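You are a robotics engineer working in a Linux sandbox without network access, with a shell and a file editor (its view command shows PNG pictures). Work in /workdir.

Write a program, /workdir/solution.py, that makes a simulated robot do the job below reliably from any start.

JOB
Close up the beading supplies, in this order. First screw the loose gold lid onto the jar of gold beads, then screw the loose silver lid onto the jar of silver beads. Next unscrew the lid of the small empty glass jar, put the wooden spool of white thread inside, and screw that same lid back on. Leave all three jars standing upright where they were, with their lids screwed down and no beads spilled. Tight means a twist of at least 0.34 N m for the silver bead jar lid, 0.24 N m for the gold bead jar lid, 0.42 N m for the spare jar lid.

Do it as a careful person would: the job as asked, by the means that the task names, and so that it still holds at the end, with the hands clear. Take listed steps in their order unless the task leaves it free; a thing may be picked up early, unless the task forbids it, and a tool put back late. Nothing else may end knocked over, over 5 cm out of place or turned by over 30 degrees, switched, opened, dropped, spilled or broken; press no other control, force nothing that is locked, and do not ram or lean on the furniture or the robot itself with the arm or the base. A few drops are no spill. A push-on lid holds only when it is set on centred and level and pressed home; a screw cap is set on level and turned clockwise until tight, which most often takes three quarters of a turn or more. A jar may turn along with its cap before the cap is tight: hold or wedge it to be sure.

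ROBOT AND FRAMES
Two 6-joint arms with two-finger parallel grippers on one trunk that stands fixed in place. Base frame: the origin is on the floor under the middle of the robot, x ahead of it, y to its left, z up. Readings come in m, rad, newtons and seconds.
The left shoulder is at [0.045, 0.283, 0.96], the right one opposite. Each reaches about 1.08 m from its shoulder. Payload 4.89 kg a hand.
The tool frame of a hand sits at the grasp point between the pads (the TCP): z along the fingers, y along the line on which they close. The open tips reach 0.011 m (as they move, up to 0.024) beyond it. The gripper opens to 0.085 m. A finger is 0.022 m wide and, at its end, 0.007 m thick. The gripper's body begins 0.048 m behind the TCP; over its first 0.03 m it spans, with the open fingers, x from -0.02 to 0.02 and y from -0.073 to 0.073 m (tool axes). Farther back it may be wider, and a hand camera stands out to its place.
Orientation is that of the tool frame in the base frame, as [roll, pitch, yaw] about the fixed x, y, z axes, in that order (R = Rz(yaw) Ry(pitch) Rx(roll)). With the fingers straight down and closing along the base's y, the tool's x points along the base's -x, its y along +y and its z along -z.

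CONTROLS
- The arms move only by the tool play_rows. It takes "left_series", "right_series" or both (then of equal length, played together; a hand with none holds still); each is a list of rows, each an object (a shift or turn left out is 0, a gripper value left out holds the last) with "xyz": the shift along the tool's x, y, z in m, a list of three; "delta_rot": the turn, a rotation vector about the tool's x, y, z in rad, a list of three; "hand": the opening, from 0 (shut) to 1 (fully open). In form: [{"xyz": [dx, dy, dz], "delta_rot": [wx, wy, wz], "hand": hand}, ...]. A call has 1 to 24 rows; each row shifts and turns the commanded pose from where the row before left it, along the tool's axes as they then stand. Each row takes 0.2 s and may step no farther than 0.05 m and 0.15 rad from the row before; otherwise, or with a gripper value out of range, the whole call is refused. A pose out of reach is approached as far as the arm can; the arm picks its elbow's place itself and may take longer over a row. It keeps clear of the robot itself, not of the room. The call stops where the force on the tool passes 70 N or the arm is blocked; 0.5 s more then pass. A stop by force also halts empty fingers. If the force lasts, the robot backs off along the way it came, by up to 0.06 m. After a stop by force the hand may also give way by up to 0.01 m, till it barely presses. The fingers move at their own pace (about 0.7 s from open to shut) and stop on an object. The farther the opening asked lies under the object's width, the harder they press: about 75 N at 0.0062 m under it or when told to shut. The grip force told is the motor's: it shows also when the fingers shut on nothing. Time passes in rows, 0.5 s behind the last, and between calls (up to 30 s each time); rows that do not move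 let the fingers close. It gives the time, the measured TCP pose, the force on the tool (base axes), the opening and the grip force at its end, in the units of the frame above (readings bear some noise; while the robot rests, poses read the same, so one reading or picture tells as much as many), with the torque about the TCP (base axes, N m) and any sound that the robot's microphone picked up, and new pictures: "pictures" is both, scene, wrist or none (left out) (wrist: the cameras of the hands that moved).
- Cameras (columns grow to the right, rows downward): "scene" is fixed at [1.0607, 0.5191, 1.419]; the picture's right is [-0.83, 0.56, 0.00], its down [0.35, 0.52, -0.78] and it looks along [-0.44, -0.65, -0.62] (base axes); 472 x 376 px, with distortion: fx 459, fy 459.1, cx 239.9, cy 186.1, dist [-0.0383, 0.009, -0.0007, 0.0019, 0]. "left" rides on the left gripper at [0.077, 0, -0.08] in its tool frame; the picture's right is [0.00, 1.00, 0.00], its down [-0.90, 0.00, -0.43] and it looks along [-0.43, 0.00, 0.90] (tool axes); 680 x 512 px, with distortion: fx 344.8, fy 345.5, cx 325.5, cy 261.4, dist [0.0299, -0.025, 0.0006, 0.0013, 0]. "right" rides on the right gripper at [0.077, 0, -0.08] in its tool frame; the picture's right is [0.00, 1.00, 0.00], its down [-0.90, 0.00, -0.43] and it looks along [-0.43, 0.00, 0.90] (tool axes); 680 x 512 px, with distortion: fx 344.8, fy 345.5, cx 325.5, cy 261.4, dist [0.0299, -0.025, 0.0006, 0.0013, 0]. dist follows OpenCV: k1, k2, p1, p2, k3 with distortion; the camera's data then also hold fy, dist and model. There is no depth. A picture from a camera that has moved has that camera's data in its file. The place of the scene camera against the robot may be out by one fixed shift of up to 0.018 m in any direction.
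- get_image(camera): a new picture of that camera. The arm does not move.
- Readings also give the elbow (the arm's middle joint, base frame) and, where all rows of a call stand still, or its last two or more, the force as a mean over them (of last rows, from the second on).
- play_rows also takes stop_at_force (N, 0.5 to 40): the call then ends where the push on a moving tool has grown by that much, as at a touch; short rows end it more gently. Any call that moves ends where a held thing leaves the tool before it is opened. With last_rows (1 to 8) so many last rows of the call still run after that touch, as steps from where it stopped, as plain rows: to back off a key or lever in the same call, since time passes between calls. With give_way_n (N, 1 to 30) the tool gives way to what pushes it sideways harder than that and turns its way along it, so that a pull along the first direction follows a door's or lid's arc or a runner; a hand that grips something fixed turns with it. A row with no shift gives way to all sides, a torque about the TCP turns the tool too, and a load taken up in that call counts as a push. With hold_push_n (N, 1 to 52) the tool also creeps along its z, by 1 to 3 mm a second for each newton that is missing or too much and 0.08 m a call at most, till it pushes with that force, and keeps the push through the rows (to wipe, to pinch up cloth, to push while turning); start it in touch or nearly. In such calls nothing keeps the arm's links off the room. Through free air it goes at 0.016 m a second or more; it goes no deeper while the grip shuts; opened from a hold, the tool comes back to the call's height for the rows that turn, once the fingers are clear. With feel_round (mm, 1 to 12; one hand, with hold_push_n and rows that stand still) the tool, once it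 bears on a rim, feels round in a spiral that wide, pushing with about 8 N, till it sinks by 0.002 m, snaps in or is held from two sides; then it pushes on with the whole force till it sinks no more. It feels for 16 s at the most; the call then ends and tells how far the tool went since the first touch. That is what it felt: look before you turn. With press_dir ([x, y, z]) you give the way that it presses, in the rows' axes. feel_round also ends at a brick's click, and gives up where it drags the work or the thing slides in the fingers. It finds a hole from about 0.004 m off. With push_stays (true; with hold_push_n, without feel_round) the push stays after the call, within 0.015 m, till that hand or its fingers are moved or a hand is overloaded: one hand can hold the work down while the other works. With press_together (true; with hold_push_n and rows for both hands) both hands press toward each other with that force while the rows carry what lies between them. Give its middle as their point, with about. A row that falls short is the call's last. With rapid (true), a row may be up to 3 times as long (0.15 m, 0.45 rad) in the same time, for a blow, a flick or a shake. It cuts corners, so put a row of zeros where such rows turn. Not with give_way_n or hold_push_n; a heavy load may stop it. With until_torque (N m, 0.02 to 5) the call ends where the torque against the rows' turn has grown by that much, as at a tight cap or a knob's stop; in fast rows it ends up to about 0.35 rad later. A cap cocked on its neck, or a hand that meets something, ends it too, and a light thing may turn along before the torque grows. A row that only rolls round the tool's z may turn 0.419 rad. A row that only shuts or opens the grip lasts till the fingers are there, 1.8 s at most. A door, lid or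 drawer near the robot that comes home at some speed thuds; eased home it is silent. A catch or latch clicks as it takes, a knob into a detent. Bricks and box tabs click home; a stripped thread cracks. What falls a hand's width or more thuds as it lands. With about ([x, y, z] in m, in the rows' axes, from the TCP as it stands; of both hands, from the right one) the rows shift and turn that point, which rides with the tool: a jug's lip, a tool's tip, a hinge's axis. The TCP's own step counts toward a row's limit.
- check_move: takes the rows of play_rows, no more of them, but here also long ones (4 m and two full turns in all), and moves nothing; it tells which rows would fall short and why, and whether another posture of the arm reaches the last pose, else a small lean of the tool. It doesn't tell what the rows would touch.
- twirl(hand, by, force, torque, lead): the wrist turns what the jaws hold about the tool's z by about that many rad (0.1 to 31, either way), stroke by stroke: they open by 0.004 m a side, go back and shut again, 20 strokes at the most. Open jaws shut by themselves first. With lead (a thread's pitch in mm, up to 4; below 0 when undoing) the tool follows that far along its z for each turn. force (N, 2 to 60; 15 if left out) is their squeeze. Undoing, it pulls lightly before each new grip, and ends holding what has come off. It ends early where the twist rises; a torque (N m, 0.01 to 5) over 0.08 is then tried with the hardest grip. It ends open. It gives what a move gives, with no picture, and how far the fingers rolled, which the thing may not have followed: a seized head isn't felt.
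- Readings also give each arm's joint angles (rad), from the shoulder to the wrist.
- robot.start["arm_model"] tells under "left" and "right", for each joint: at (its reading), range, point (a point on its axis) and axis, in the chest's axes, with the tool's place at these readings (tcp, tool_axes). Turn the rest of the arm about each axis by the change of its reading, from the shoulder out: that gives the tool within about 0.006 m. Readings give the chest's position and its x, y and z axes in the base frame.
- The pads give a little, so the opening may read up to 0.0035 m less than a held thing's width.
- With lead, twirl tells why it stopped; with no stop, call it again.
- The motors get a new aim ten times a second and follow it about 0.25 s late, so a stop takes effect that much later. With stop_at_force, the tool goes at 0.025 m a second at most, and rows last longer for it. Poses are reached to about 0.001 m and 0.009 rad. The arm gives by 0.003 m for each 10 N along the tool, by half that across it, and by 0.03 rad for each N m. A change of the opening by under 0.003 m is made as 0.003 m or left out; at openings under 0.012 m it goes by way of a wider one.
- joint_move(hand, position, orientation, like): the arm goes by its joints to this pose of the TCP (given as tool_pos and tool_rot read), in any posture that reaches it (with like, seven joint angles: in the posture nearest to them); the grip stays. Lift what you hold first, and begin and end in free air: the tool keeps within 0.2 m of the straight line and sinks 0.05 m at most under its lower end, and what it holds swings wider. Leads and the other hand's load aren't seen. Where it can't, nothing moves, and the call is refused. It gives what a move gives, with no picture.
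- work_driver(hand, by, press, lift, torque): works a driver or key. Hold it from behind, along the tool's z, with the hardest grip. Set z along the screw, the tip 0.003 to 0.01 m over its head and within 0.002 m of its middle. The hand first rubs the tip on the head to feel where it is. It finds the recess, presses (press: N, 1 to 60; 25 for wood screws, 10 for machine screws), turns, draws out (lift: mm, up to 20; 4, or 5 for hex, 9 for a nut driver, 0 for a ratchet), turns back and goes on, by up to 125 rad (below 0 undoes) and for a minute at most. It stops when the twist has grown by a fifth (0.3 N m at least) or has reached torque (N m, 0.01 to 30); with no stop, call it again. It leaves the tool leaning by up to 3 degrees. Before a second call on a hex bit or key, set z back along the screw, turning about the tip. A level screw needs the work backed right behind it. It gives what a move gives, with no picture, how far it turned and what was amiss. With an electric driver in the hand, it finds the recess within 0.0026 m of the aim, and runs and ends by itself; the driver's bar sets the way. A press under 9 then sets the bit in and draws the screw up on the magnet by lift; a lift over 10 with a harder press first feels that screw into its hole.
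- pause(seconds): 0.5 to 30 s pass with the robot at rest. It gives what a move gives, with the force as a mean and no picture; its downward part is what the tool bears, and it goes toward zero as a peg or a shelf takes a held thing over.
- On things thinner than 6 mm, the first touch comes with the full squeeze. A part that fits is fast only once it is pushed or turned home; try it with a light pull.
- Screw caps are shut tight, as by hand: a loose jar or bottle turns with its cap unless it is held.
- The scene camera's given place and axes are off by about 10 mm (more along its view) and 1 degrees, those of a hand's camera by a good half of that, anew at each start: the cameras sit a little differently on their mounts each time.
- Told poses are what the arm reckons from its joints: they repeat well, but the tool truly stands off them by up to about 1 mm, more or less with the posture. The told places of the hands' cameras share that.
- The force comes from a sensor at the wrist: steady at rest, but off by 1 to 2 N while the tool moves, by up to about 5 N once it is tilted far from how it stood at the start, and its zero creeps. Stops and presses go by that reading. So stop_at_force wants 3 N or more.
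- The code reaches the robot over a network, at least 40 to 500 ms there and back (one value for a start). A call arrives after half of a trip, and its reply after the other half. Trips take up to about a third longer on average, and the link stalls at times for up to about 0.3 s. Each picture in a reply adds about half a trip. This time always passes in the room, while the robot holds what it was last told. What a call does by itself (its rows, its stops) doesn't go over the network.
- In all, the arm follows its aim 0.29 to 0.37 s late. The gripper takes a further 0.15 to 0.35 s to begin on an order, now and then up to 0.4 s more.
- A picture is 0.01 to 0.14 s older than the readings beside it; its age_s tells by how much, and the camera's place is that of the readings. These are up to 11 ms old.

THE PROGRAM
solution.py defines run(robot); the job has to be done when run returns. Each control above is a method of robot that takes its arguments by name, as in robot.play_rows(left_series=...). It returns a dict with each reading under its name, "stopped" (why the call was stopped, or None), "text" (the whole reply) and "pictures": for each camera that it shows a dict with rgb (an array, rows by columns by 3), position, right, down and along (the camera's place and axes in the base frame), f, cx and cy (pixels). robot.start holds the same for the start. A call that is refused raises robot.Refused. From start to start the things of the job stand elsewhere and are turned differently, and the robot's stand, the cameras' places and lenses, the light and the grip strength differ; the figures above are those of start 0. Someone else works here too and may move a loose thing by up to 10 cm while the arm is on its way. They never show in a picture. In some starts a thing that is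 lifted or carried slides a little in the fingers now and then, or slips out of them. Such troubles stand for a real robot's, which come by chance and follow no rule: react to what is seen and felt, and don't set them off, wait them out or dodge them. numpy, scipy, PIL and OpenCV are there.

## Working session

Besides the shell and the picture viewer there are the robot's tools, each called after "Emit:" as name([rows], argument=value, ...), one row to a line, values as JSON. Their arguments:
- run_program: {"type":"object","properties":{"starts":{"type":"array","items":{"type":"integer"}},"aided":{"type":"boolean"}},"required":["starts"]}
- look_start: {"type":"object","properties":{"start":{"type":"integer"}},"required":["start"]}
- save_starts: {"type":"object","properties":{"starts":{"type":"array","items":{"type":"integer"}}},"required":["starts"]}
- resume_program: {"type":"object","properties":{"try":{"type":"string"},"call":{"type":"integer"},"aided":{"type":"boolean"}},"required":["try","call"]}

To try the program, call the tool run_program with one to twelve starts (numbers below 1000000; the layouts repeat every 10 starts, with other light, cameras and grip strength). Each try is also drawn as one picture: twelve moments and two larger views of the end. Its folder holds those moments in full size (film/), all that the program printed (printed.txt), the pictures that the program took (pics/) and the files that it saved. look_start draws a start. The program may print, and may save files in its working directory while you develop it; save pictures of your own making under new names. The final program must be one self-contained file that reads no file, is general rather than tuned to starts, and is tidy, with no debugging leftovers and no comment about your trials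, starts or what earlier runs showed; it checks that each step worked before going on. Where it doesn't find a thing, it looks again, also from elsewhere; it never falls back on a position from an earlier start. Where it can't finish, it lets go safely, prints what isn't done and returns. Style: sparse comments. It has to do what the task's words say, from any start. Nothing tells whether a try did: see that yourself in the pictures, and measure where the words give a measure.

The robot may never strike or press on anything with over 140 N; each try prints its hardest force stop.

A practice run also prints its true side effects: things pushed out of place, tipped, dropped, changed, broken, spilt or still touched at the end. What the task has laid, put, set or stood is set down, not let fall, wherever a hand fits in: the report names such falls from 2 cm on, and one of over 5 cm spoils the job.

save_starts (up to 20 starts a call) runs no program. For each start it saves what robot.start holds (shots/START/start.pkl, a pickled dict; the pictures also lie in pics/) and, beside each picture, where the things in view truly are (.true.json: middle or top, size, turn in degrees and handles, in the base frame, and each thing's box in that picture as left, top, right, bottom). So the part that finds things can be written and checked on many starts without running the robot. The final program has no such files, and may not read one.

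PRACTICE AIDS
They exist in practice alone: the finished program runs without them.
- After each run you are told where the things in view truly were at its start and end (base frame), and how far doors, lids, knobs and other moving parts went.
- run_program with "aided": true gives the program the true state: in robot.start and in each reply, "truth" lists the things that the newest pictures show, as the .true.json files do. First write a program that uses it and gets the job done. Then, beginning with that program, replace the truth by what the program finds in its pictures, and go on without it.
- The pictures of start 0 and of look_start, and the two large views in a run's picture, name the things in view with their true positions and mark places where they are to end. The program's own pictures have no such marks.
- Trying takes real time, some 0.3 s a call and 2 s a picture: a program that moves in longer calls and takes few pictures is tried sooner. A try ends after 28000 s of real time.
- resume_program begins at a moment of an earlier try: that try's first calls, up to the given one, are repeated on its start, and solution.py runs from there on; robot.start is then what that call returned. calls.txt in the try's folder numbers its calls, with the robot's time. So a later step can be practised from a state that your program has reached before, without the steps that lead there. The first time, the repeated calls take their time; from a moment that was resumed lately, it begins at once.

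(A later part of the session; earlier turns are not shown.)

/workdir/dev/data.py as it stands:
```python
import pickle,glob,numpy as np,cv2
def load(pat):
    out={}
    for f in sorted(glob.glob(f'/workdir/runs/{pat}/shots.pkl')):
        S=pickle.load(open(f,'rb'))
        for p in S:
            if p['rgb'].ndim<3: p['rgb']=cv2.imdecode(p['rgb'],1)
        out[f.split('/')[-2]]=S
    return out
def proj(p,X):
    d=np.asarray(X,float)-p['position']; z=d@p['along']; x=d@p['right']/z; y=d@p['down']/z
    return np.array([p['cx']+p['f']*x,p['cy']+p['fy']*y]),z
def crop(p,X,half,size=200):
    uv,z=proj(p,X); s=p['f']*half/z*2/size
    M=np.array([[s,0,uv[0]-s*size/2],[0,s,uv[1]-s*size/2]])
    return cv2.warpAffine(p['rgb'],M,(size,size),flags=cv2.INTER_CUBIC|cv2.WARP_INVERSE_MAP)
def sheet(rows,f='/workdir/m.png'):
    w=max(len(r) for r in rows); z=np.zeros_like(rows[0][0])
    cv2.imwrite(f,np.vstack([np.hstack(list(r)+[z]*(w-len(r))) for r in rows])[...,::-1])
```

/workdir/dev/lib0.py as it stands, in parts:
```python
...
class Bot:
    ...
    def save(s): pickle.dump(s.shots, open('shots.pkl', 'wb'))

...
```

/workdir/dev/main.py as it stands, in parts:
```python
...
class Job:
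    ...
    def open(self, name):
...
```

```bash
cd /workdir/dev && sed -n 900,1300p ../solution.py
```

```text
        arm.release()

    def carry(self, thing, goal, plan):
        arm = self.arms[plan.hand]
        grasp = self.take(arm, thing, plan.pick)
        if thing in self.jars.values() and thing.home is None:
            thing.home = thing.xy
        arm.move(grasp.shifted(plan.lift * UP), step=0.01)
        arm.move(plan.put.shifted(plan.lift * UP), step=0.015)
        self.set_down(arm, plan.put)
        thing.xy = goal
        self.rest(arm)

    def bring(self, thing, suits, turn=0.0):
        """Takes a thing to the nearest free spot that suits."""
        for xy in self.desk.free_spots(thing, thing.xy):
            if suits(xy) and (plan := self.desk.carry(thing, xy, turn)):
                return self.carry(thing, xy, plan)
        raise Trouble(f"there is no way to bring the {thing.name} within reach")

    def turn_over(self, thing):
        if not self.desk.righting(thing, thing.xy, thing.axis):
            axis, turn = (None, 0.0) if thing.axis is None else (math.pi / 2, math.pi / 2 - thing.axis)
            self.bring(thing, lambda xy: self.desk.righting(thing, xy, axis), turn)
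            thing.axis = axis
        hand, turns = self.desk.righting(thing, thing.xy, thing.axis)
        arm = self.arms[hand]
        shift = self.take(arm, thing, turns[0][0]).point - turns[0][0].point
        for pick, put in turns:
            if not arm.load:
                arm.move(pick.shifted(shift))
                arm.close_on(thing)
                arm.load, arm.origin = thing, arm.pose
            arm.move(pick.shifted(shift + 0.028 * UP), step=0.01)
            arm.move(put.shifted(shift + 0.028 * UP))
            self.set_down(arm, put.shifted(shift))
        self.rest(arm)

    def right_lid(self, lid):
        """Feels whether a lid that fell lies hollow side up, and turns it over if so."""
        for _ in range(4):
            self.require(lid)
            top = self.probe(lid.xy, LID.height + 0.008, -0.004)
            if top is None:
                self.bring(lid, lambda xy: self.desk.room_for(np.array([[*xy, self.desk.height, 0.08]]), lid) > 0)
            elif top > self.desk.height + 0.6 * LID.height:
                lid.shape, lid.astray = LID, False
                return
            else:
                lid.shape = UPTURNED_LID
                self.turn_over(lid)
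                self.survey()
        raise Trouble(f"the {lid.name} does not lie the right way up")

    def put_back(self, jar):
        if jar.home is None:
            return
        self.require(jar)
        if apart(jar.xy, jar.home) > 0.008:
            for xy in [jar.home] + [jar.home + r * spoke[:2] for r in (0.01, 0.02) for spoke in SPOKES[::15]]:
                foot = np.array([[*xy, self.desk.height, jar.shape.radius]])
                if self.desk.room_for(foot, jar) > MARGIN and (plan := self.desk.carry(jar, xy)):
                    self.carry(jar, xy, plan)
                    break
            else:
                raise Trouble(f"there is no way to put the {jar.name} back")
        jar.home = None

    def withdraw(self):
        """Takes both hands to rest by the way they came, the upper one first. What is in the air is put back."""
        for arm in sorted(self.arms.values(), key=lambda arm: arm.pose.sideways):
            if arm.pose.sideways and arm.squeezed_to:
                arm.release()
                arm.move(arm.pose.shifted(-0.03 * at(arm.axes[:, 2], 0)), step=0.01)
            elif arm.origin:
                if not arm.load:
                    arm.release()
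                if apart(arm.pose.point, arm.origin.point) > 0.02:
                    self.travel(arm, arm.origin)
                if arm.load:
                    arm.touch(arm.origin.point[2] - SLIDE)
            arm.release()
            self.rest(arm)

    # Lids

    def stage(self, jar, lid, lid_is_on):
        """A station at the jar and a grasp for its lid on the table; shifts the jar or the lid if need be."""
        desk = self.desk

        def plan(xy, lid_places):
            stations = desk.stations(jar, xy, lid)
            for lid_xy, station in product(lid_places, stations):
                if grasp := desk.lid_grasp(station, jar, xy, lid, lid_xy):
                    return station, grasp, lid_xy
            return None

        if not desk.stations(jar, jar.xy, lid):
            options = []
            for xy in desk.free_spots(jar, jar.xy):
                cost = apart(xy, jar.xy)
                if options and cost > min(each[0] for each in options):
                    break
                if len(desk.stations(jar, xy, lid)) > 2 and (carry := desk.carry(jar, xy)):
                    cost += 3 * carry.lift + (0 if lid_is_on or plan(xy, [lid.xy]) else 0.08)
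                    options.append((cost, xy, carry))
            if not options:
                raise Trouble(f"there is no place to work on the {jar.name}")
            self.carry(jar, *min(options, key=lambda each: each[0])[1:])
        if lid_is_on:
            found = plan(jar.xy, desk.free_spots(lid, jar.xy, space=0.045))
        else:
            if not plan(jar.xy, [lid.xy]):
                self.bring(lid, lambda xy: apart(xy, jar.xy) > 0.11 and plan(jar.xy, [xy]))
            found = plan(jar.xy, [lid.xy])
        if not found:
            raise Trouble(f"there is no room round the {jar.name}")
        return found

    def hold(self, jar, station, by_way_of):
        """One hand holds the jar; the other comes over it and measures from three sides where it then stands."""
        holder, top = self.arms[OTHER[station.top]], self.arms[station.top]
        self.rest(holder, sideways=True)
        self.take(holder, jar, station.hold, squeeze=0.02)
        self.travel(top, by_way_of, open_width(self.lids["gold"]))
        top.origin = by_way_of
        self.travel(top, self.desk.lid_pose(jar.xy, station.first_yaw))
        places = [jar.xy]
        for yaw in np.linspace(station.first_yaw, station.last_yaw, 3):
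            top.creep(self.desk.lid_pose(jar.xy, yaw).shifted(0.03 * UP))
            places.append(measure(top.look(), jar, jar.xy, 0.007, self.desk))
        jar.xy = np.median([xy for xy in places if xy is not None], 0)
        return top

    def regrip(self, arm, jar, yaw, raised=0.0):
        """Takes the lid on the jar anew, centred on where it was felt. Returns what the twist reads when free."""
        if arm.squeezed_to:
            jar.xy = arm.pose.point[:2] + GIVE * np.array(arm.force[:2])
            arm.release(by=0.01)
        arm.creep(self.desk.lid_pose(jar.xy, yaw).shifted(raised * UP))
        zero = arm.torque[2]
        arm.close_on(replace(jar, shape=LID), 0.02)
        return zero

    @staticmethod
    def stroke(arm, jar, last_yaw):
        """Turns the lid clockwise under a light push. Returns whether it began to bind."""
        start = arm.pose.yaw
        count = max(1, math.ceil((start - last_yaw) / 0.08))
        binds = arm.play([{"delta_rot": [0, 0, (start - last_yaw) / count]}] * count, may_stop=True,
                         hold_push_n=6, until_torque=0.14)
        jar.turned += start - arm.pose.yaw
        return binds

    @staticmethod
    def is_fast(arm):
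        """Whether the lid in the fingers holds against a light pull."""
        start = arm.pose
        fast = arm.move(start.shifted(0.013 * UP), step=0.002, stop_at_force=9, may_stop=True)
        if fast:
            arm.move(start)
        return fast

    def start_thread(self, arm, jar, lid, station, offset):
        """Sets the lid over the neck and turns it until it holds. A new grip levels a lid that does not catch."""
        seat = self.desk.lid_pose(jar.xy, station.first_yaw).shifted(LOOSE_RISE * UP)
        seat = seat.shifted(-offset * seat.axes[:, 0])
        on_rim, lowest = seat.point[2] + 0.0045, seat.point[2] - SLIDE
        self.travel(arm, seat)
        arm.creep(seat.shifted(0.02 * UP))
        if not arm.touch(lowest):
            raise Trouble(f"the {lid.name} did not meet its jar")
        for feeling in ({}, {"feel_round": 4}):
            if arm.pose.point[2] > on_rim:
                arm.play([{}] * 7, may_stop=True, hold_push_n=8, **feeling)
        if arm.pose.point[2] > on_rim:
            raise Trouble(f"the {lid.name} does not go over the neck")
        arm.load, jar.shape, lid.astray = None, CAPPED_JAR, True
        self.desk.things.remove(lid)
        for retry in range(3):
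            if retry:
                self.regrip(arm, jar, station.first_yaw, LOOSE_RISE)
            jar.turned = 0.0
            self.stroke(arm, jar, station.last_yaw)
            if self.is_fast(arm):
                lid.astray = False
                return
            arm.touch(lowest)
        raise Trouble(f"the {lid.name} does not catch the thread")

    def tighten(self, arm, jar, station, twist):
        for _ in range(18):
            zero = self.regrip(arm, jar, station.first_yaw)
            if self.stroke(arm, jar, station.last_yaw):
                while arm.torque[2] - zero < twist and arm.pose.yaw > station.last_yaw + 0.04:
                    arm.play([{"delta_rot": [0, 0, 0.04]}, {}, {}])
                if arm.torque[2] - zero >= twist:
                    return
        raise Trouble(f"the lid of the {jar.name} does not get tight")

    def close(self, name):
        jar, lid = self.jars[name], self.lids[name]
        if lid.astray:
            self.open(name)
        if lid.astray:
            self.right_lid(lid)
        lid_is_on = jar.shape is CAPPED_JAR
        self.require(jar, jar if lid_is_on else lid)
        station, grasp, _ = self.stage(jar, lid, lid_is_on)
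        top = self.hold(jar, station, grasp)
        if not lid_is_on:
            self.take(top, lid, grasp)
            offset = at(lid.xy - top.pose.point[:2], 0) @ top.axes[:, 0]
            self.start_thread(top, jar, lid, station, offset)
        self.tighten(top, jar, station, TWIST_FACTOR * TIGHT[name])
        if jar.turned < LEAST_TURN:
            lid.astray = True
            raise Trouble(f"the {lid.name} binds too early")
        self.withdraw()

    def open(self, name):
        jar, lid = self.jars[name], self.lids[name]
        if jar.shape is OPEN_JAR:
            return
        self.require(jar)
        station, parking, xy = self.stage(jar, lid, True)
        top = self.hold(jar, station, parking)
        sweep = station.first_yaw - station.last_yaw
        count = math.ceil(sweep / 0.07)
        for strokes in range(1, 18):
            self.regrip(top, jar, station.last_yaw, min(LOOSE_RISE, PITCH * sweep * (strokes - 1)))
            top.play([{"delta_rot": [0, 0, -sweep / count], "xyz": [0, 0, -PITCH * sweep / count]}] * count)
            if strokes * sweep > 4.0 and not self.is_fast(top):
                break
        else:
            raise Trouble(f"the {lid.name} does not come off")
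        top.load, jar.shape = lid, OPEN_JAR
        lid.xy, lid.shape, lid.astray = xy, LID, False
        self.desk.things.append(lid)
        self.travel(top, parking)
        self.set_down(top, parking)
        self.withdraw()

    # The spool

    def holds_spool(self, jar):
        hand, pose = self.desk.peering(jar)
        arm = self.arms[hand]
        self.travel(arm, pose, OPENING)
        view = arm.look()
        self.rest(arm)
        ground = view.typical(annulus(at(jar.xy, self.desk.height), 0.045, 0.1))
        inside, _ = view.sample(annulus(at(jar.xy, self.desk.height + SPOOL.height), 0.004, 0.018))
        return tinted(inside - ground, "wood").mean() > 0.05

    def lower_spool(self, jar, spool):
        def plan(xy):
            for hand in SIDE:
                grasp = self.desk.top_grasp(hand, spool, xy)
                if grasp and (drop := self.desk.drop_pose(hand, jar, grasp.yaw)):
                    return self.arms[hand], grasp, drop
            return None

        if not plan(spool.xy):
            self.bring(spool, plan)
        arm, grasp, drop = plan(spool.xy)
        self.take(arm, spool, grasp)
        self.travel(arm, drop)
        self.sight(arm, jar)
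        drop = drop._replace(point=at(jar.xy, drop.point[2]))
        arm.move(drop.at_height(arm.pose.point[2]))
        arm.creep(drop)
        arm.release()
        spool.astray = True
        self.rest(arm)

    def stow_spool(self):
        jar, spool = self.jars["spare"], self.spool
        self.require(jar)
        if not (spool.astray and self.holds_spool(jar)):
            self.require(spool)
            if spool.shape is LYING_SPOOL:
                self.turn_over(spool)
                spool.shape, spool.axis, spool.astray = SPOOL, None, True
            self.lower_spool(jar, spool)
            if not self.holds_spool(jar):
                raise Trouble("the spool is not in the jar")
        self.desk.things.remove(spool)

    def recover(self):
        for _ in range(3):
            with suppress(Trouble, self.robot.Refused):
                self.withdraw()
                self.survey()
                return True
        return False

    def attempt(self, step):
        for _ in range(6):
            try:
                step()
                return True
            except (Trouble, self.robot.Refused) as trouble:
                print(f"Looking again: {trouble}.")
            if not self.recover():
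                break
        return False


def run(robot):
    job = Job(robot)
    jars = job.jars
    steps = {"find the supplies": job.get_bearings,
             "screw the gold lid on": partial(job.close, "gold"),
             "stand the jar of gold beads where it was": partial(job.put_back, jars["gold"]),
             "screw the silver lid on": partial(job.close, "silver"),
             "stand the jar of silver beads where it was": partial(job.put_back, jars["silver"]),
             "unscrew the spare jar": partial(job.open, "spare"),
             "put the spool in": job.stow_spool,
             "screw the spare jar's lid back on": partial(job.close, "spare"),
             "stand the spare jar where it was": partial(job.put_back, jars["spare"])}
    for index, step in enumerate(steps.values()):
        if not job.attempt(step):
            for jar in jars.values():
                job.attempt(partial(job.put_back, jar))
            print("Not done: " + "; ".join(list(steps)[index:]) + ".")
            return
    print("All three jars are closed.")
```

Emit:
run_program(starts=[101,102,103,104,105,106,107,108,109,110])

```text
start 101: the program ran to its end; ended at 724 s after 327 calls; force stops 0; side effects: none; picture: runs/016_start101/film.png
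truly, at the start (base frame, m): gold bead jar middle [0.858, 0.019, 0.791], turned 137.0 degrees; silver bead jar middle [0.776, -0.171, 0.791], turned -156.0 degrees; spare jar middle [0.8, 0.203, 0.791], turned -90.0 degrees; thread spool middle [0.723, -0.021, 0.771], turned 102.0 degrees; spare jar lid middle [0.8, 0.203, 0.829], turned -90.0 degrees; silver bead jar lid middle [0.75, -0.297, 0.757], turned -90.0 degrees; glue stick middle [0.77, 0.323, 0.798], turned -90.0 degrees; gold bead jar lid middle [0.75, -0.097, 0.757], turned -90.0 degrees
truly, at the end (base frame, m): gold bead jar middle [0.858, 0.019, 0.791], turned 138.0 degrees; silver bead jar middle [0.776, -0.172, 0.791], turned -157.0 degrees; spare jar middle [0.8, 0.205, 0.791], turned -90.0 degrees; thread spool middle [0.802, 0.204, 0.775], turned 99.0 degrees; glue stick middle [0.77, 0.323, 0.798], turned -90.0 degrees
truly, parts that move: red album page turns from 0 (shut) to 180 (open) degrees: 180.5 at the start, 180.5 to 180.5 on the way, 180.5 at the end; album cover turns from 0 (shut) to 180 (open) degrees: 180.5 at the start, 180.5 to 180.5 on the way, 180.5 at the end; embosser pressure plate turns from 0 (shut) to 105 (open) degrees: -0 at the start, -0 to -0 on the way, -0 at the end; embosser bed slides from 0 (shut) to 188 (open) mm: 0 at the start, 0 to 0 on the way, 0 at the end; embosser crank turns from 0 (shut) to 1800 (open) degrees: 0 at the start, 0 to 0 on the way, 0 at the end; striped album page turns from 0 (shut) to 180 (open) degrees: -0 at the start, -0 to -0 on the way, -0 at the end; olive album page turns from 0 (shut) to 180 (open) degrees: -0 at the start, -0 to -0 on the way, -0 at the end; brown album page turns from 0 (shut) to 180 (open) degrees: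 -0 at the start, -0 to -0 on the way, -0 at the end
All three jars are closed.

start 102: the program ran to its end; ended at 830 s after 364 calls; force stops 0; side effects: none; picture: runs/016_start102/film.png
truly, at the start (base frame, m): gold bead jar middle [0.701, -0.047, 0.791], turned 55.0 degrees; silver bead jar middle [0.702, -0.493, 0.791], turned 173.0 degrees; spare jar middle [0.8, 0.083, 0.791], turned -90.0 degrees; thread spool middle [0.856, -0.048, 0.771], turned -75.0 degrees; spare jar lid middle [0.8, 0.083, 0.829], turned -90.0 degrees; glue stick middle [0.77, 0.203, 0.798], turned -90.0 degrees
truly, at the end (base frame, m): gold bead jar middle [0.7, -0.049, 0.791], turned 55.0 degrees; silver bead jar middle [0.703, -0.493, 0.791], turned 168.0 degrees; spare jar middle [0.8, 0.08, 0.791], turned -91.0 degrees; thread spool middle [0.8, 0.085, 0.775], turned -78.0 degrees; silver bead jar lid middle [0.703, -0.493, 0.829], turned -57.0 degrees
truly, parts that move: red album page turns from 0 (shut) to 180 (open) degrees: 180.5 at the start, 180.5 to 180.5 on the way, 180.5 at the end; album cover turns from 0 (shut) to 180 (open) degrees: 180.5 at the start, 180.5 to 180.5 on the way, 180.5 at the end; striped album page turns from 0 (shut) to 180 (open) degrees: -0 at the start, -0 to -0 on the way, -0 at the end; olive album page turns from 0 (shut) to 180 (open) degrees: -0 at the start, -0 to -0 on the way, -0 at the end; brown album page turns from 0 (shut) to 180 (open) degrees: -0 at the start, -0 to -0 on the way, -0 at the end; embosser crank turns from 0 (shut) to 1800 (open) degrees: 0 at the start, 0 to 0 on the way, 0 at the end; top drawer pedestal drawer slides from 0 (shut) to 455 (open) mm: 0 at the start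, 0 to 0 on the way, 0 at the end; embosser pressure plate turns from 0 (shut) to 105 (open) degrees: -0 at the start, -0 to -0 on the way, -0 at the end
All three jars are closed.

start 103: the program ran to its end; ended at 703 s after 316 calls; force stops 0; side effects: none; picture: runs/016_start103/film.png
truly, at the start (base frame, m): gold bead jar middle [0.828, -0.037, 0.791], turned 16.0 degrees; silver bead jar middle [0.749, 0.09, 0.791], turned 50.0 degrees; spare jar middle [0.8, 0.289, 0.791], turned -90.0 degrees; thread spool middle [0.854, 0.38, 0.771], turned 40.0 degrees; glue stick middle [0.77, 0.409, 0.798], turned -90.0 degrees; spare jar lid middle [0.8, 0.289, 0.829], turned -90.0 degrees; silver bead jar lid middle [0.75, -0.211, 0.757], turned -90.0 degrees
truly, at the end (base frame, m): gold bead jar middle [0.829, -0.039, 0.791], turned 14.0 degrees; silver bead jar middle [0.748, 0.088, 0.791], turned 49.0 degrees; spare jar middle [0.8, 0.29, 0.791], turned -94.0 degrees; thread spool middle [0.795, 0.285, 0.775], turned 31.0 degrees; glue stick middle [0.77, 0.409, 0.798], turned -90.0 degrees; spare jar lid middle [0.8, 0.29, 0.829], turned 104.0 degrees
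truly, parts that move: red album page turns from 0 (shut) to 180 (open) degrees: 180.5 at the start, 180.5 to 180.5 on the way, 180.5 at the end; album cover turns from 0 (shut) to 180 (open) degrees: 180.5 at the start, 180.5 to 180.5 on the way, 180.5 at the end; embosser crank turns from 0 (shut) to 1800 (open) degrees: 0 at the start, 0 to 0 on the way, 0 at the end; embosser pressure plate turns from 0 (shut) to 105 (open) degrees: -0 at the start, -0 to -0 on the way, -0 at the end; embosser bed slides from 0 (shut) to 188 (open) mm: 0 at the start, 0 to 0 on the way, 0 at the end; striped album page turns from 0 (shut) to 180 (open) degrees: -0 at the start, -0 to -0 on the way, -0 at the end; olive album page turns from 0 (shut) to 180 (open) degrees: -0 at the start, -0 to -0 on the way, -0 at the end; brown album page turns from 0 (shut) to 180 (open) degrees: -0 at the start, -0 to -0 on the way, -0 at the end
All three jars are closed.

start 104: the program ran to its end; ended at 760 s after 303 calls; force stops 0; side effects: none; picture: runs/016_start104/film.png
truly, at the start (base frame, m): gold bead jar middle [0.859, 0.104, 0.791], turned -5.0 degrees; silver bead jar middle [0.845, -0.114, 0.791], turned 12.0 degrees; spare jar middle [0.8, 0.208, 0.791], turned -90.0 degrees; thread spool middle [0.897, 0.265, 0.771], turned -28.0 degrees; spare jar lid middle [0.8, 0.208, 0.829], turned -90.0 degrees; glue stick middle [0.77, 0.328, 0.798], turned -90.0 degrees; gold bead jar lid middle [0.75, -0.092, 0.757], turned -90.0 degrees
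truly, at the end (base frame, m): gold bead jar middle [0.86, 0.104, 0.791], turned -6.0 degrees; silver bead jar middle [0.844, -0.115, 0.791], turned 8.0 degrees; spare jar middle [0.799, 0.209, 0.791], turned -94.0 degrees; thread spool middle [0.8, 0.21, 0.775], turned -29.0 degrees; glue stick middle [0.77, 0.328, 0.798], turned -90.0 degrees; spare jar lid middle [0.799, 0.209, 0.829], turned -74.0 degrees
truly, parts that move: red album page turns from 0 (shut) to 180 (open) degrees: 180.5 at the start, 180.5 to 180.5 on the way, 180.5 at the end; album cover turns from 0 (shut) to 180 (open) degrees: 180.5 at the start, 180.5 to 180.5 on the way, 180.5 at the end; embosser crank turns from 0 (shut) to 1800 (open) degrees: 0 at the start, 0 to 0 on the way, 0 at the end; embosser pressure plate turns from 0 (shut) to 105 (open) degrees: -0 at the start, -0 to -0 on the way, -0 at the end; embosser bed slides from 0 (shut) to 188 (open) mm: 0 at the start, 0 to 0 on the way, 0 at the end; embosser roller turns from 0 (shut) to 360 (open) degrees: 0 at the start, 0 to 0 on the way, 0 at the end; striped album page turns from 0 (shut) to 180 (open) degrees: -0 at the start, -0 to -0 on the way, -0 at the end; olive album page turns from 0 (shut) to 180 (open) degrees: -0 at the start, -0 to -0 on the way, -0 at the end
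All three jars are closed.

start 105: the program ran to its end; ended at 1150 s after 564 calls; force stops 0; side effects: none; picture: runs/016_start105/film.png
truly, at the start (base frame, m): gold bead jar middle [0.734, 0.088, 0.791], turned 44.0 degrees; silver bead jar middle [0.793, -0.358, 0.791], turned 147.0 degrees; spare jar middle [0.8, 0.283, 0.791], turned -90.0 degrees; thread spool middle [0.859, 0.361, 0.771], turned 89.0 degrees; spare jar lid middle [0.8, 0.283, 0.829], turned -90.0 degrees; glue stick middle [0.77, 0.403, 0.798], turned -90.0 degrees; silver bead jar lid middle [0.75, -0.217, 0.757], turned -90.0 degrees; gold bead jar lid middle [0.75, -0.017, 0.757], turned -90.0 degrees
truly, at the end (base frame, m): gold bead jar middle [0.735, 0.087, 0.791], turned 45.0 degrees; silver bead jar middle [0.794, -0.358, 0.791], turned 146.0 degrees; spare jar middle [0.8, 0.284, 0.791], turned -90.0 degrees; thread spool middle [0.797, 0.292, 0.775], turned 94.0 degrees; glue stick middle [0.77, 0.403, 0.798], turned -90.0 degrees; silver bead jar lid middle [0.794, -0.358, 0.829], turned 0.0 degrees; spare jar lid middle [0.8, 0.284, 0.829], turned -52.0 degrees; colored pencil middle [0.785, 0.734, 0.753], turned -117.0 degrees
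truly, parts that move: red album page turns from 0 (shut) to 180 (open) degrees: 180.5 at the start, 180.5 to 180.5 on the way, 180.5 at the end; album cover turns from 0 (shut) to 180 (open) degrees: 180.5 at the start, 180.5 to 180.5 on the way, 180.5 at the end; embosser crank turns from 0 (shut) to 1800 (open) degrees: 0 at the start, 0 to 0 on the way, 0 at the end; embosser pressure plate turns from 0 (shut) to 105 (open) degrees: -0 at the start, -0 to -0 on the way, -0 at the end; embosser bed slides from 0 (shut) to 188 (open) mm: 0 at the start, 0 to 0 on the way, 0 at the end; striped album page turns from 0 (shut) to 180 (open) degrees: -0 at the start, -0 to -0 on the way, -0 at the end; olive album page turns from 0 (shut) to 180 (open) degrees: -0 at the start, -0 to -0 on the way, -0 at the end; brown album page turns from 0 (shut) to 180 (open) degrees: -0 at the start, -0 to -0 on the way, -0 at the end
Looking again: the spare jar's lid is not where it was.
Looking again: the spare jar's lid is not where it was.
Looking again: the spare jar's lid is not where it was.
Looking again: the spare jar's lid is not where it was.
Looking again: the spare jar's lid is not where it was.
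All three jars are closed.

start 106: the program ran to its end; ended at 773 s after 350 calls; force stops 0; side effects: none; picture: runs/016_start106/film.png
truly, at the start (base frame, m): gold bead jar middle [0.891, -0.199, 0.791], turned 161.0 degrees; silver bead jar middle [0.857, -0.4, 0.791], turned -14.0 degrees; spare jar middle [0.8, 0.018, 0.791], turned -90.0 degrees; thread spool middle [0.747, -0.095, 0.771], turned 125.0 degrees; glue stick middle [0.77, 0.138, 0.798], turned -90.0 degrees; spare jar lid middle [0.8, 0.018, 0.829], turned -90.0 degrees; silver bead jar lid middle [0.75, -0.482, 0.757], turned -90.0 degrees
truly, at the end (base frame, m): gold bead jar middle [0.891, -0.199, 0.791], turned 161.0 degrees; silver bead jar middle [0.858, -0.401, 0.791], turned -13.0 degrees; spare jar middle [0.801, 0.018, 0.791], turned -88.0 degrees; thread spool middle [0.8, 0.019, 0.775], turned 124.0 degrees; silver bead jar lid middle [0.858, -0.401, 0.829], turned 21.0 degrees
truly, parts that move: red album page turns from 0 (shut) to 180 (open) degrees: 180.5 at the start, 180.5 to 180.5 on the way, 180.5 at the end; album cover turns from 0 (shut) to 180 (open) degrees: 180.5 at the start, 180.5 to 180.5 on the way, 180.5 at the end; striped album page turns from 0 (shut) to 180 (open) degrees: -0 at the start, -0 to -0 on the way, -0 at the end; olive album page turns from 0 (shut) to 180 (open) degrees: -0 at the start, -0 to -0 on the way, -0 at the end; brown album page turns from 0 (shut) to 180 (open) degrees: -0 at the start, -0 to -0 on the way, -0 at the end; embosser pressure plate turns from 0 (shut) to 105 (open) degrees: -0 at the start, -0 to -0 on the way, -0 at the end; embosser bed slides from 0 (shut) to 188 (open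) mm: 0 at the start, 0 to 0 on the way, 0 at the end; embosser crank turns from 0 (shut) to 1800 (open) degrees: 0 at the start, 0 to 0 on the way, 0 at the end
All three jars are closed.

start 107: the program ran to its end; ended at 904 s after 373 calls; force stops 0; side effects: none; picture: runs/016_start107/film.png
truly, at the start (base frame, m): gold bead jar middle [0.837, -0.115, 0.791], turned 42.0 degrees; silver bead jar middle [0.714, 0.076, 0.791], turned -165.0 degrees; spare jar middle [0.719, 0.25, 0.791], turned -90.0 degrees; thread spool middle [0.781, 0.22, 0.771], turned -120.0 degrees; spare jar lid middle [0.719, 0.25, 0.829], turned -90.0 degrees; silver bead jar lid middle [0.669, -0.25, 0.757], turned -90.0 degrees; glue stick middle [0.689, 0.37, 0.798], turned -90.0 degrees; gold bead jar lid middle [0.669, -0.05, 0.757], turned -90.0 degrees
truly, at the end (base frame, m): gold bead jar middle [0.837, -0.116, 0.791], turned 41.0 degrees; silver bead jar middle [0.714, 0.075, 0.791], turned -165.0 degrees; spare jar middle [0.72, 0.25, 0.791], turned -92.0 degrees; thread spool middle [0.719, 0.25, 0.775], turned -122.0 degrees; glue stick middle [0.689, 0.37, 0.798], turned -90.0 degrees; spare jar lid middle [0.72, 0.25, 0.829], turned -54.0 degrees; colored pencil middle [0.735, 0.734, 0.753], turned -117.0 degrees
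truly, parts that move: hole punch lever turns from 0 (shut) to 22 (open) degrees: -0 at the start, -0 to -0 on the way, -0 at the end; red album page turns from 0 (shut) to 180 (open) degrees: 180.5 at the start, 180.5 to 180.5 on the way, 180.5 at the end; album cover turns from 0 (shut) to 180 (open) degrees: 180.5 at the start, 180.5 to 180.5 on the way, 180.5 at the end; striped album page turns from 0 (shut) to 180 (open) degrees: -0 at the start, -0 to -0 on the way, -0 at the end; olive album page turns from 0 (shut) to 180 (open) degrees: -0 at the start, -0 to -0 on the way, -0 at the end; brown album page turns from 0 (shut) to 180 (open) degrees: -0 at the start, -0 to -0 on the way, -0 at the end; embosser crank turns from 0 (shut) to 1800 (open) degrees: 0 at the start, 0 to 0 on the way, 0 at the end; embosser pressure plate turns from 0 (shut) to 105 (open) degrees: -0 at the start, -0 to -0 on the way, -0 at the end
Looking again: the silver lid does not go over the neck.
All three jars are closed.

start 108: the program ran to its end; ended at 685 s after 319 calls; force stops 0; side effects: none; picture: runs/016_start108/film.png
truly, at the start (base frame, m): gold bead jar middle [0.883, -0.01, 0.791], turned 131.0 degrees; silver bead jar middle [0.774, -0.02, 0.791], turned 162.0 degrees; spare jar middle [0.8, 0.183, 0.791], turned -90.0 degrees; thread spool middle [0.696, 0.274, 0.771], turned -154.0 degrees; glue stick middle [0.77, 0.303, 0.798], turned -90.0 degrees; spare jar lid middle [0.8, 0.183, 0.829], turned -90.0 degrees; gold bead jar lid middle [0.75, -0.117, 0.757], turned -90.0 degrees
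truly, at the end (base frame, m): gold bead jar middle [0.884, -0.01, 0.791], turned 131.0 degrees; silver bead jar middle [0.776, -0.019, 0.791], turned 161.0 degrees; spare jar middle [0.804, 0.183, 0.791], turned -90.0 degrees; thread spool middle [0.804, 0.183, 0.775], turned -152.0 degrees; glue stick middle [0.77, 0.303, 0.798], turned -90.0 degrees; colored pencil middle [0.785, 0.734, 0.753], turned -117.0 degrees
truly, parts that move: red album page turns from 0 (shut) to 180 (open) degrees: 180.5 at the start, 180.5 to 180.5 on the way, 180.5 at the end; album cover turns from 0 (shut) to 180 (open) degrees: 180.5 at the start, 180.5 to 180.5 on the way, 180.5 at the end; embosser crank turns from 0 (shut) to 1800 (open) degrees: 0 at the start, 0 to 0 on the way, 0 at the end; embosser pressure plate turns from 0 (shut) to 105 (open) degrees: -0 at the start, -0 to -0 on the way, -0 at the end; embosser bed slides from 0 (shut) to 188 (open) mm: 0 at the start, 0 to 0 on the way, 0 at the end; striped album page turns from 0 (shut) to 180 (open) degrees: -0 at the start, -0 to -0 on the way, -0 at the end; olive album page turns from 0 (shut) to 180 (open) degrees: -0 at the start, -0 to -0 on the way, -0 at the end; brown album page turns from 0 (shut) to 180 (open) degrees: -0 at the start, -0 to -0 on the way, -0 at the end
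All three jars are closed.

start 109: the program ran to its end; ended at 745 s after 293 calls; force stops 0; side effects: none; picture: runs/016_start109/film.png
truly, at the start (base frame, m): gold bead jar middle [0.672, -0.086, 0.791], turned -32.0 degrees; silver bead jar middle [0.833, -0.122, 0.791], turned -20.0 degrees; spare jar middle [0.75, 0.306, 0.791], turned -90.0 degrees; thread spool middle [0.682, 0.102, 0.771], turned 138.0 degrees; spare jar lid middle [0.75, 0.306, 0.829], turned -90.0 degrees; glue stick middle [0.72, 0.426, 0.798], turned -90.0 degrees; gold bead jar lid middle [0.7, 0.006, 0.757], turned -90.0 degrees; silver bead jar lid middle [0.7, -0.194, 0.757], turned -90.0 degrees; chipboard card middle [0.945, 0.295, 0.75], turned -87.0 degrees; chipboard tag middle [0.935, 0.43, 0.75], turned -2.0 degrees; album tie middle [0.993, 0.181, 0.752]
truly, at the end (base frame, m): gold bead jar middle [0.673, -0.087, 0.791], turned -32.0 degrees; silver bead jar middle [0.833, -0.123, 0.791], turned -22.0 degrees; spare jar middle [0.751, 0.304, 0.791], turned -84.0 degrees; thread spool middle [0.751, 0.305, 0.775], turned 134.0 degrees; glue stick middle [0.72, 0.426, 0.798], turned -90.0 degrees; spare jar lid middle [0.751, 0.304, 0.829], turned -33.0 degrees; colored pencil middle [0.735, 0.684, 0.753], turned -117.0 degrees; colored pencil middle [0.748, 0.751, 0.753], turned -103.0 degrees; colored pencil middle [0.756, 0.794, 0.753], turned -97.0 degrees
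truly, parts that move: hole punch lever turns from 0 (shut) to 22 (open) degrees: -0 at the start, -0 to -0 on the way, -0 at the end; red album page turns from 0 (shut) to 180 (open) degrees: 180.5 at the start, 180.5 to 180.5 on the way, 180.5 at the end; album cover turns from 0 (shut) to 180 (open) degrees: 180.5 at the start, 180.5 to 180.5 on the way, 180.5 at the end; striped album page turns from 0 (shut) to 180 (open) degrees: -0 at the start, -0 to -0 on the way, -0 at the end; embosser pressure plate turns from 0 (shut) to 105 (open) degrees: -0 at the start, -0 to -0 on the way, -0 at the end; embosser bed slides from 0 (shut) to 188 (open) mm: 0 at the start, 0 to 0 on the way, 0 at the end; embosser roller turns from 0 (shut) to 360 (open) degrees: 0 at the start, 0 to 0 on the way, 0 at the end; embosser crank turns from 0 (shut) to 1800 (open) degrees: 0 at the start, 0 to 0 on the way, 0 at the end
All three jars are closed.

start 110: the program ran to its end; ended at 732 s after 322 calls; force stops 0; side effects: none; picture: runs/016_start110/film.png
truly, at the start (base frame, m): gold bead jar middle [0.706, -0.158, 0.791], turned 86.0 degrees; silver bead jar middle [0.887, -0.289, 0.791], turned -68.0 degrees; spare jar middle [0.8, 0.218, 0.791], turned -90.0 degrees; thread spool middle [0.72, 0.099, 0.771], turned 18.0 degrees; spare jar lid middle [0.8, 0.218, 0.829], turned -90.0 degrees; glue stick middle [0.77, 0.338, 0.798], turned -90.0 degrees; silver bead jar lid middle [0.75, -0.282, 0.757], turned -90.0 degrees
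truly, at the end (base frame, m): gold bead jar middle [0.706, -0.157, 0.791], turned 86.0 degrees; silver bead jar middle [0.886, -0.289, 0.791], turned -68.0 degrees; spare jar middle [0.801, 0.219, 0.791], turned -89.0 degrees; thread spool middle [0.8, 0.22, 0.775], turned 20.0 degrees; glue stick middle [0.77, 0.338, 0.798], turned -90.0 degrees; spare jar lid middle [0.801, 0.219, 0.829], turned 39.0 degrees; gold bead jar lid middle [0.706, -0.157, 0.829], turned -12.0 degrees
truly, parts that move: red album page turns from 0 (shut) to 180 (open) degrees: 180.5 at the start, 180.5 to 180.5 on the way, 180.5 at the end; album cover turns from 0 (shut) to 180 (open) degrees: 180.5 at the start, 180.5 to 180.5 on the way, 180.5 at the end; embosser crank turns from 0 (shut) to 1800 (open) degrees: 0 at the start, 0 to 0 on the way, 0 at the end; embosser pressure plate turns from 0 (shut) to 105 (open) degrees: -0 at the start, -0 to -0 on the way, -0 at the end; embosser bed slides from 0 (shut) to 188 (open) mm: 0 at the start, 0 to 0 on the way, 0 at the end; striped album page turns from 0 (shut) to 180 (open) degrees: -0 at the start, -0 to -0 on the way, -0 at the end; olive album page turns from 0 (shut) to 180 (open) degrees: -0 at the start, -0 to -0 on the way, -0 at the end; brown album page turns from 0 (shut) to 180 (open) degrees: -0 at the start, -0 to -0 on the way, -0 at the end
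All three jars are closed.
```

View /workdir/runs/016_start105/film.png

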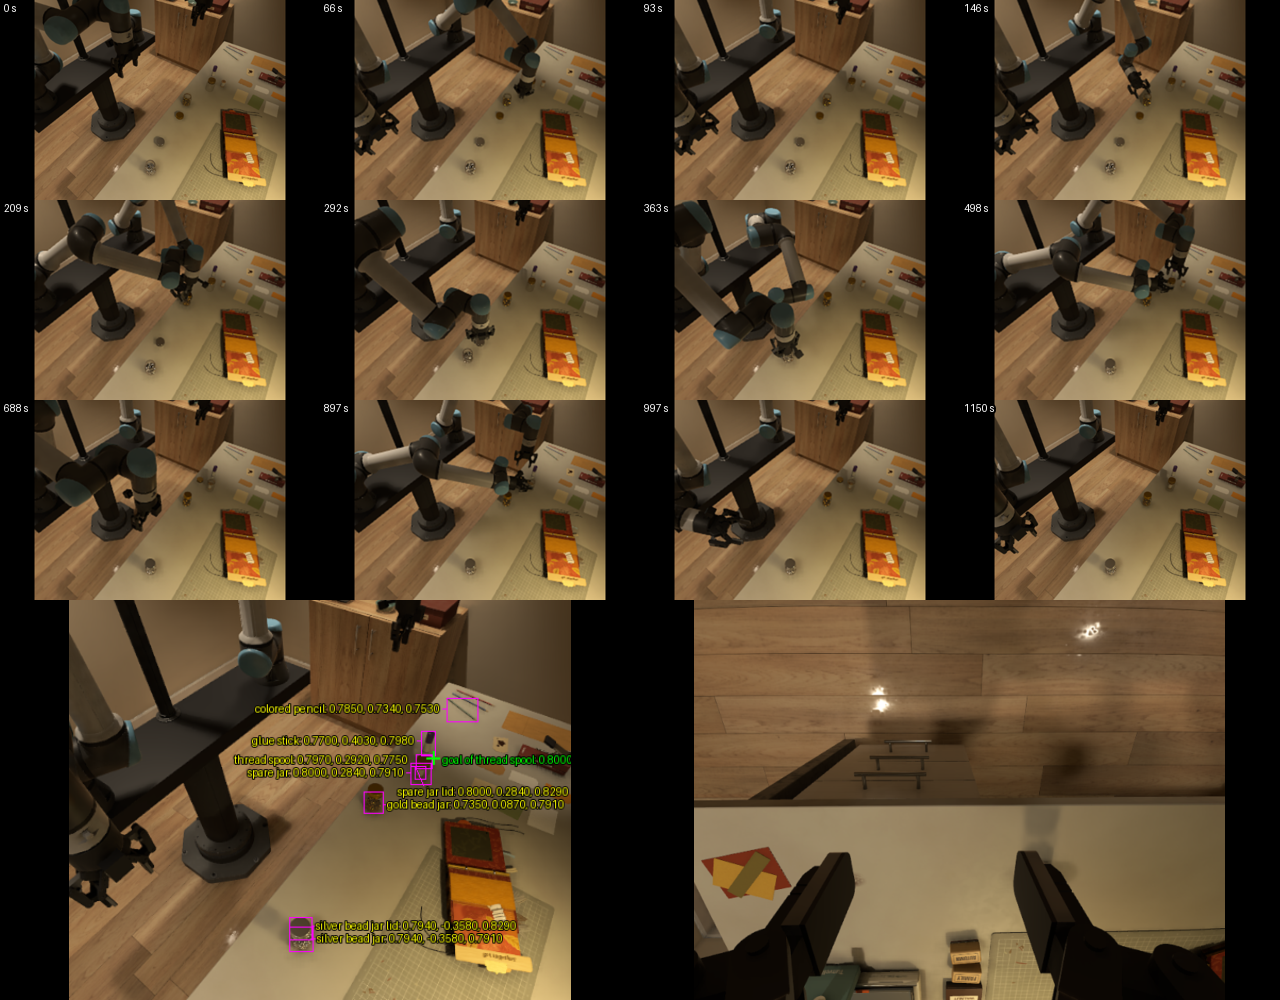

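```bash
cd /workdir/runs/016_start105; ls; ls pics | grep png | wc -l; ls pics | grep png | tail -75 | tr '\n' ' '; echo; grep -n "get_image" calls.txt | tail -75 | cut -c1-120; cat /workdir/dev/h.py
```

```text
calls.txt
film
film.png
pics
printed.txt
solution.py
134
347_left.png 349_left.png 351_left.png 353_left.png 356_right.png 358_right.png 361_right.png 363_right.png 367_right.png 369_right.png 376_left.png 378_left.png 380_left.png 384_left.png 386_left.png 395_left.png 397_left.png 399_left.png 401_left.png 405_right.png 407_right.png 409_right.png 411_right.png 415_right.png 417_right.png 425_left.png 428_left.png 430_left.png 433_left.png 435_left.png 444_left.png 446_left.png 448_left.png 450_left.png 454_right.png 456_right.png 458_right.png 460_right.png 464_right.png 466_right.png 473_left.png 475_left.png 477_left.png 481_left.png 483_left.png 492_left.png 494_left.png 496_left.png 498_left.png 501_right.png 503_right.png 505_right.png 507_right.png 512_right.png 514_right.png 521_left.png 523_left.png 525_left.png 528_left.png 530_left.png 540_left.png 542_left.png 544_left.png 546_left.png 549_right.png 551_right.png 553_right.png 555_right.png 559_right.png 561_right.png 569_left.png 571_left.png 573_left.png 576_left.png 578_left.png 
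304:304 672.6 s get_image
306:306 674.8 s get_image
308:308 676.9 s get_image
310:310 678.8 s get_image
313:313 683.9 s get_image
315:315 686.0 s get_image
317:317 688.1 s get_image
319:319 690.2 s get_image
323:323 702.2 s get_image
325:325 705.3 s get_image
332:332 719.5 s get_image
334:334 721.7 s get_image
336:336 723.9 s get_image
339:339 728.9 s get_image
341:341 734.0 s get_image
350:350 753.5 s get_image
352:352 755.5 s get_image
354:354 757.5 s get_image
356:356 759.4 s get_image
359:359 765.9 s get_image
361:361 768.2 s get_image
363:363 770.3 s get_image
365:365 772.3 s get_image
369:369 785.4 s get_image
371:371 788.5 s get_image
379:379 805.8 s get_image
381:381 807.9 s get_image
383:383 810.1 s get_image
386:386 815.2 s get_image
388:388 820.3 s get_image
397:397 840.8 s get_image
399:399 842.9 s get_image
401:401 845.0 s get_image
403:403 847.8 s get_image
406:406 853.2 s get_image
408:408 855.2 s get_image
410:410 857.0 s get_image
412:412 859.1 s get_image
416:416 871.1 s get_image
418:418 874.1 s get_image
425:425 888.2 s get_image
427:427 890.4 s get_image
429:429 892.6 s get_image
432:432 897.6 s get_image
434:434 902.8 s get_image
443:443 922.1 s get_image
445:445 924.0 s get_image
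447:447 926.3 s get_image
449:449 928.3 s get_image
452:452 933.5 s get_image
454:454 935.4 s get_image
456:456 937.5 s get_image
458:458 939.5 s get_image
462:462 951.6 s get_image
464:464 954.6 s get_image
471:471 968.8 s get_image
473:473 971.0 s get_image
475:475 973.2 s get_image
478:478 978.1 s get_image
480:480 983.2 s get_image
489:489 1002.6 s get_image
491:491 1004.6 s get_image
493:493 1006.8 s get_image
495:495 1008.9 s get_image
498:498 1014.6 s get_image
500:500 1016.9 s get_image
502:502 1018.9 s get_image
504:504 1020.8 s get_image
508:508 1033.2 s get_image
510:510 1036.1 s get_image
517:517 1050.4 s get_image
519:519 1052.7 s get_image
521:521 1054.8 s get_image
524:524 1059.8 s get_image
526:526 1065.0 s get_image
import glob,types,sys,pickle,numpy as np
src=''.join(open(f).read() for f in sorted(glob.glob('/workdir/dev/src/*.py')))
open('/workdir/dev/main.py','w').write(src)
from main import *
from data import load,crop,sheet,proj
np.set_printoptions(precision=4, suppress=True, linewidth=200)
def mk():
    return {'gold bead jar':Thing('gold jar',OPEN_JAR,'gold',True),'silver bead jar':Thing('silver jar',OPEN_JAR,'silver',True),
    'spare jar':Thing('spare jar',CAPPED_JAR,'gold'),'gold bead jar lid':Thing('gold lid',LID,'gold'),'silver bead jar lid':Thing('silver lid',LID,'silver'),
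    'thread spool':Thing('spool',SPOOL,'wood'),'glue stick':Thing('glue',GLUE_STICK,'purple')}
```

```bash
cd /workdir/runs/016_start105/pics; python3 -c "
from PIL import Image
n=['384_left','386_left','433_left','435_left','576_left','578_left']
W=Image.new('RGB',(680*2,512*3))
for i,k in enumerate(n): W.paste(Image.open(k+'.png'),((i%2)*680,(i//2)*512))
W.resize((1088,1229)).save('/workdir/dev/s105.png')
"; cat 386_left.json; sed -n 1,60p /workdir/dev/data.py
```

```text
{"position": [0.6828, 0.3923, 0.8816], "right": [0.9328, 0.3602, -0.0097], "down": [0.3295, -0.8422, 0.4268], "along": [0.1455, -0.4013, -0.9044], "f": 344.8, "cx": 325.5, "cy": 261.4, "fy": 345.5, "dist": [0.0299, -0.025, 0.0006, 0.0013, 0], "model": "radial", "age_s": 0.023}import pickle,glob,numpy as np,cv2
def load(pat):
    out={}
    for f in sorted(glob.glob(f'/workdir/runs/{pat}/shots.pkl')):
        S=pickle.load(open(f,'rb'))
        for p in S:
            if p['rgb'].ndim<3: p['rgb']=cv2.imdecode(p['rgb'],1)
        out[f.split('/')[-2]]=S
    return out
def proj(p,X):
    d=np.asarray(X,float)-p['position']; z=d@p['along']; x=d@p['right']/z; y=d@p['down']/z
    return np.array([p['cx']+p['f']*x,p['cy']+p['fy']*y]),z
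def crop(p,X,half,size=200):
    uv,z=proj(p,X); s=p['f']*half/z*2/size
    M=np.array([[s,0,uv[0]-s*size/2],[0,s,uv[1]-s*size/2]])
    return cv2.warpAffine(p['rgb'],M,(size,size),flags=cv2.INTER_CUBIC|cv2.WARP_INVERSE_MAP)
def sheet(rows,f='/workdir/m.png'):
    w=max(len(r) for r in rows); z=np.zeros_like(rows[0][0])
    cv2.imwrite(f,np.vstack([np.hstack(list(r)+[z]*(w-len(r))) for r in rows])[...,::-1])
```

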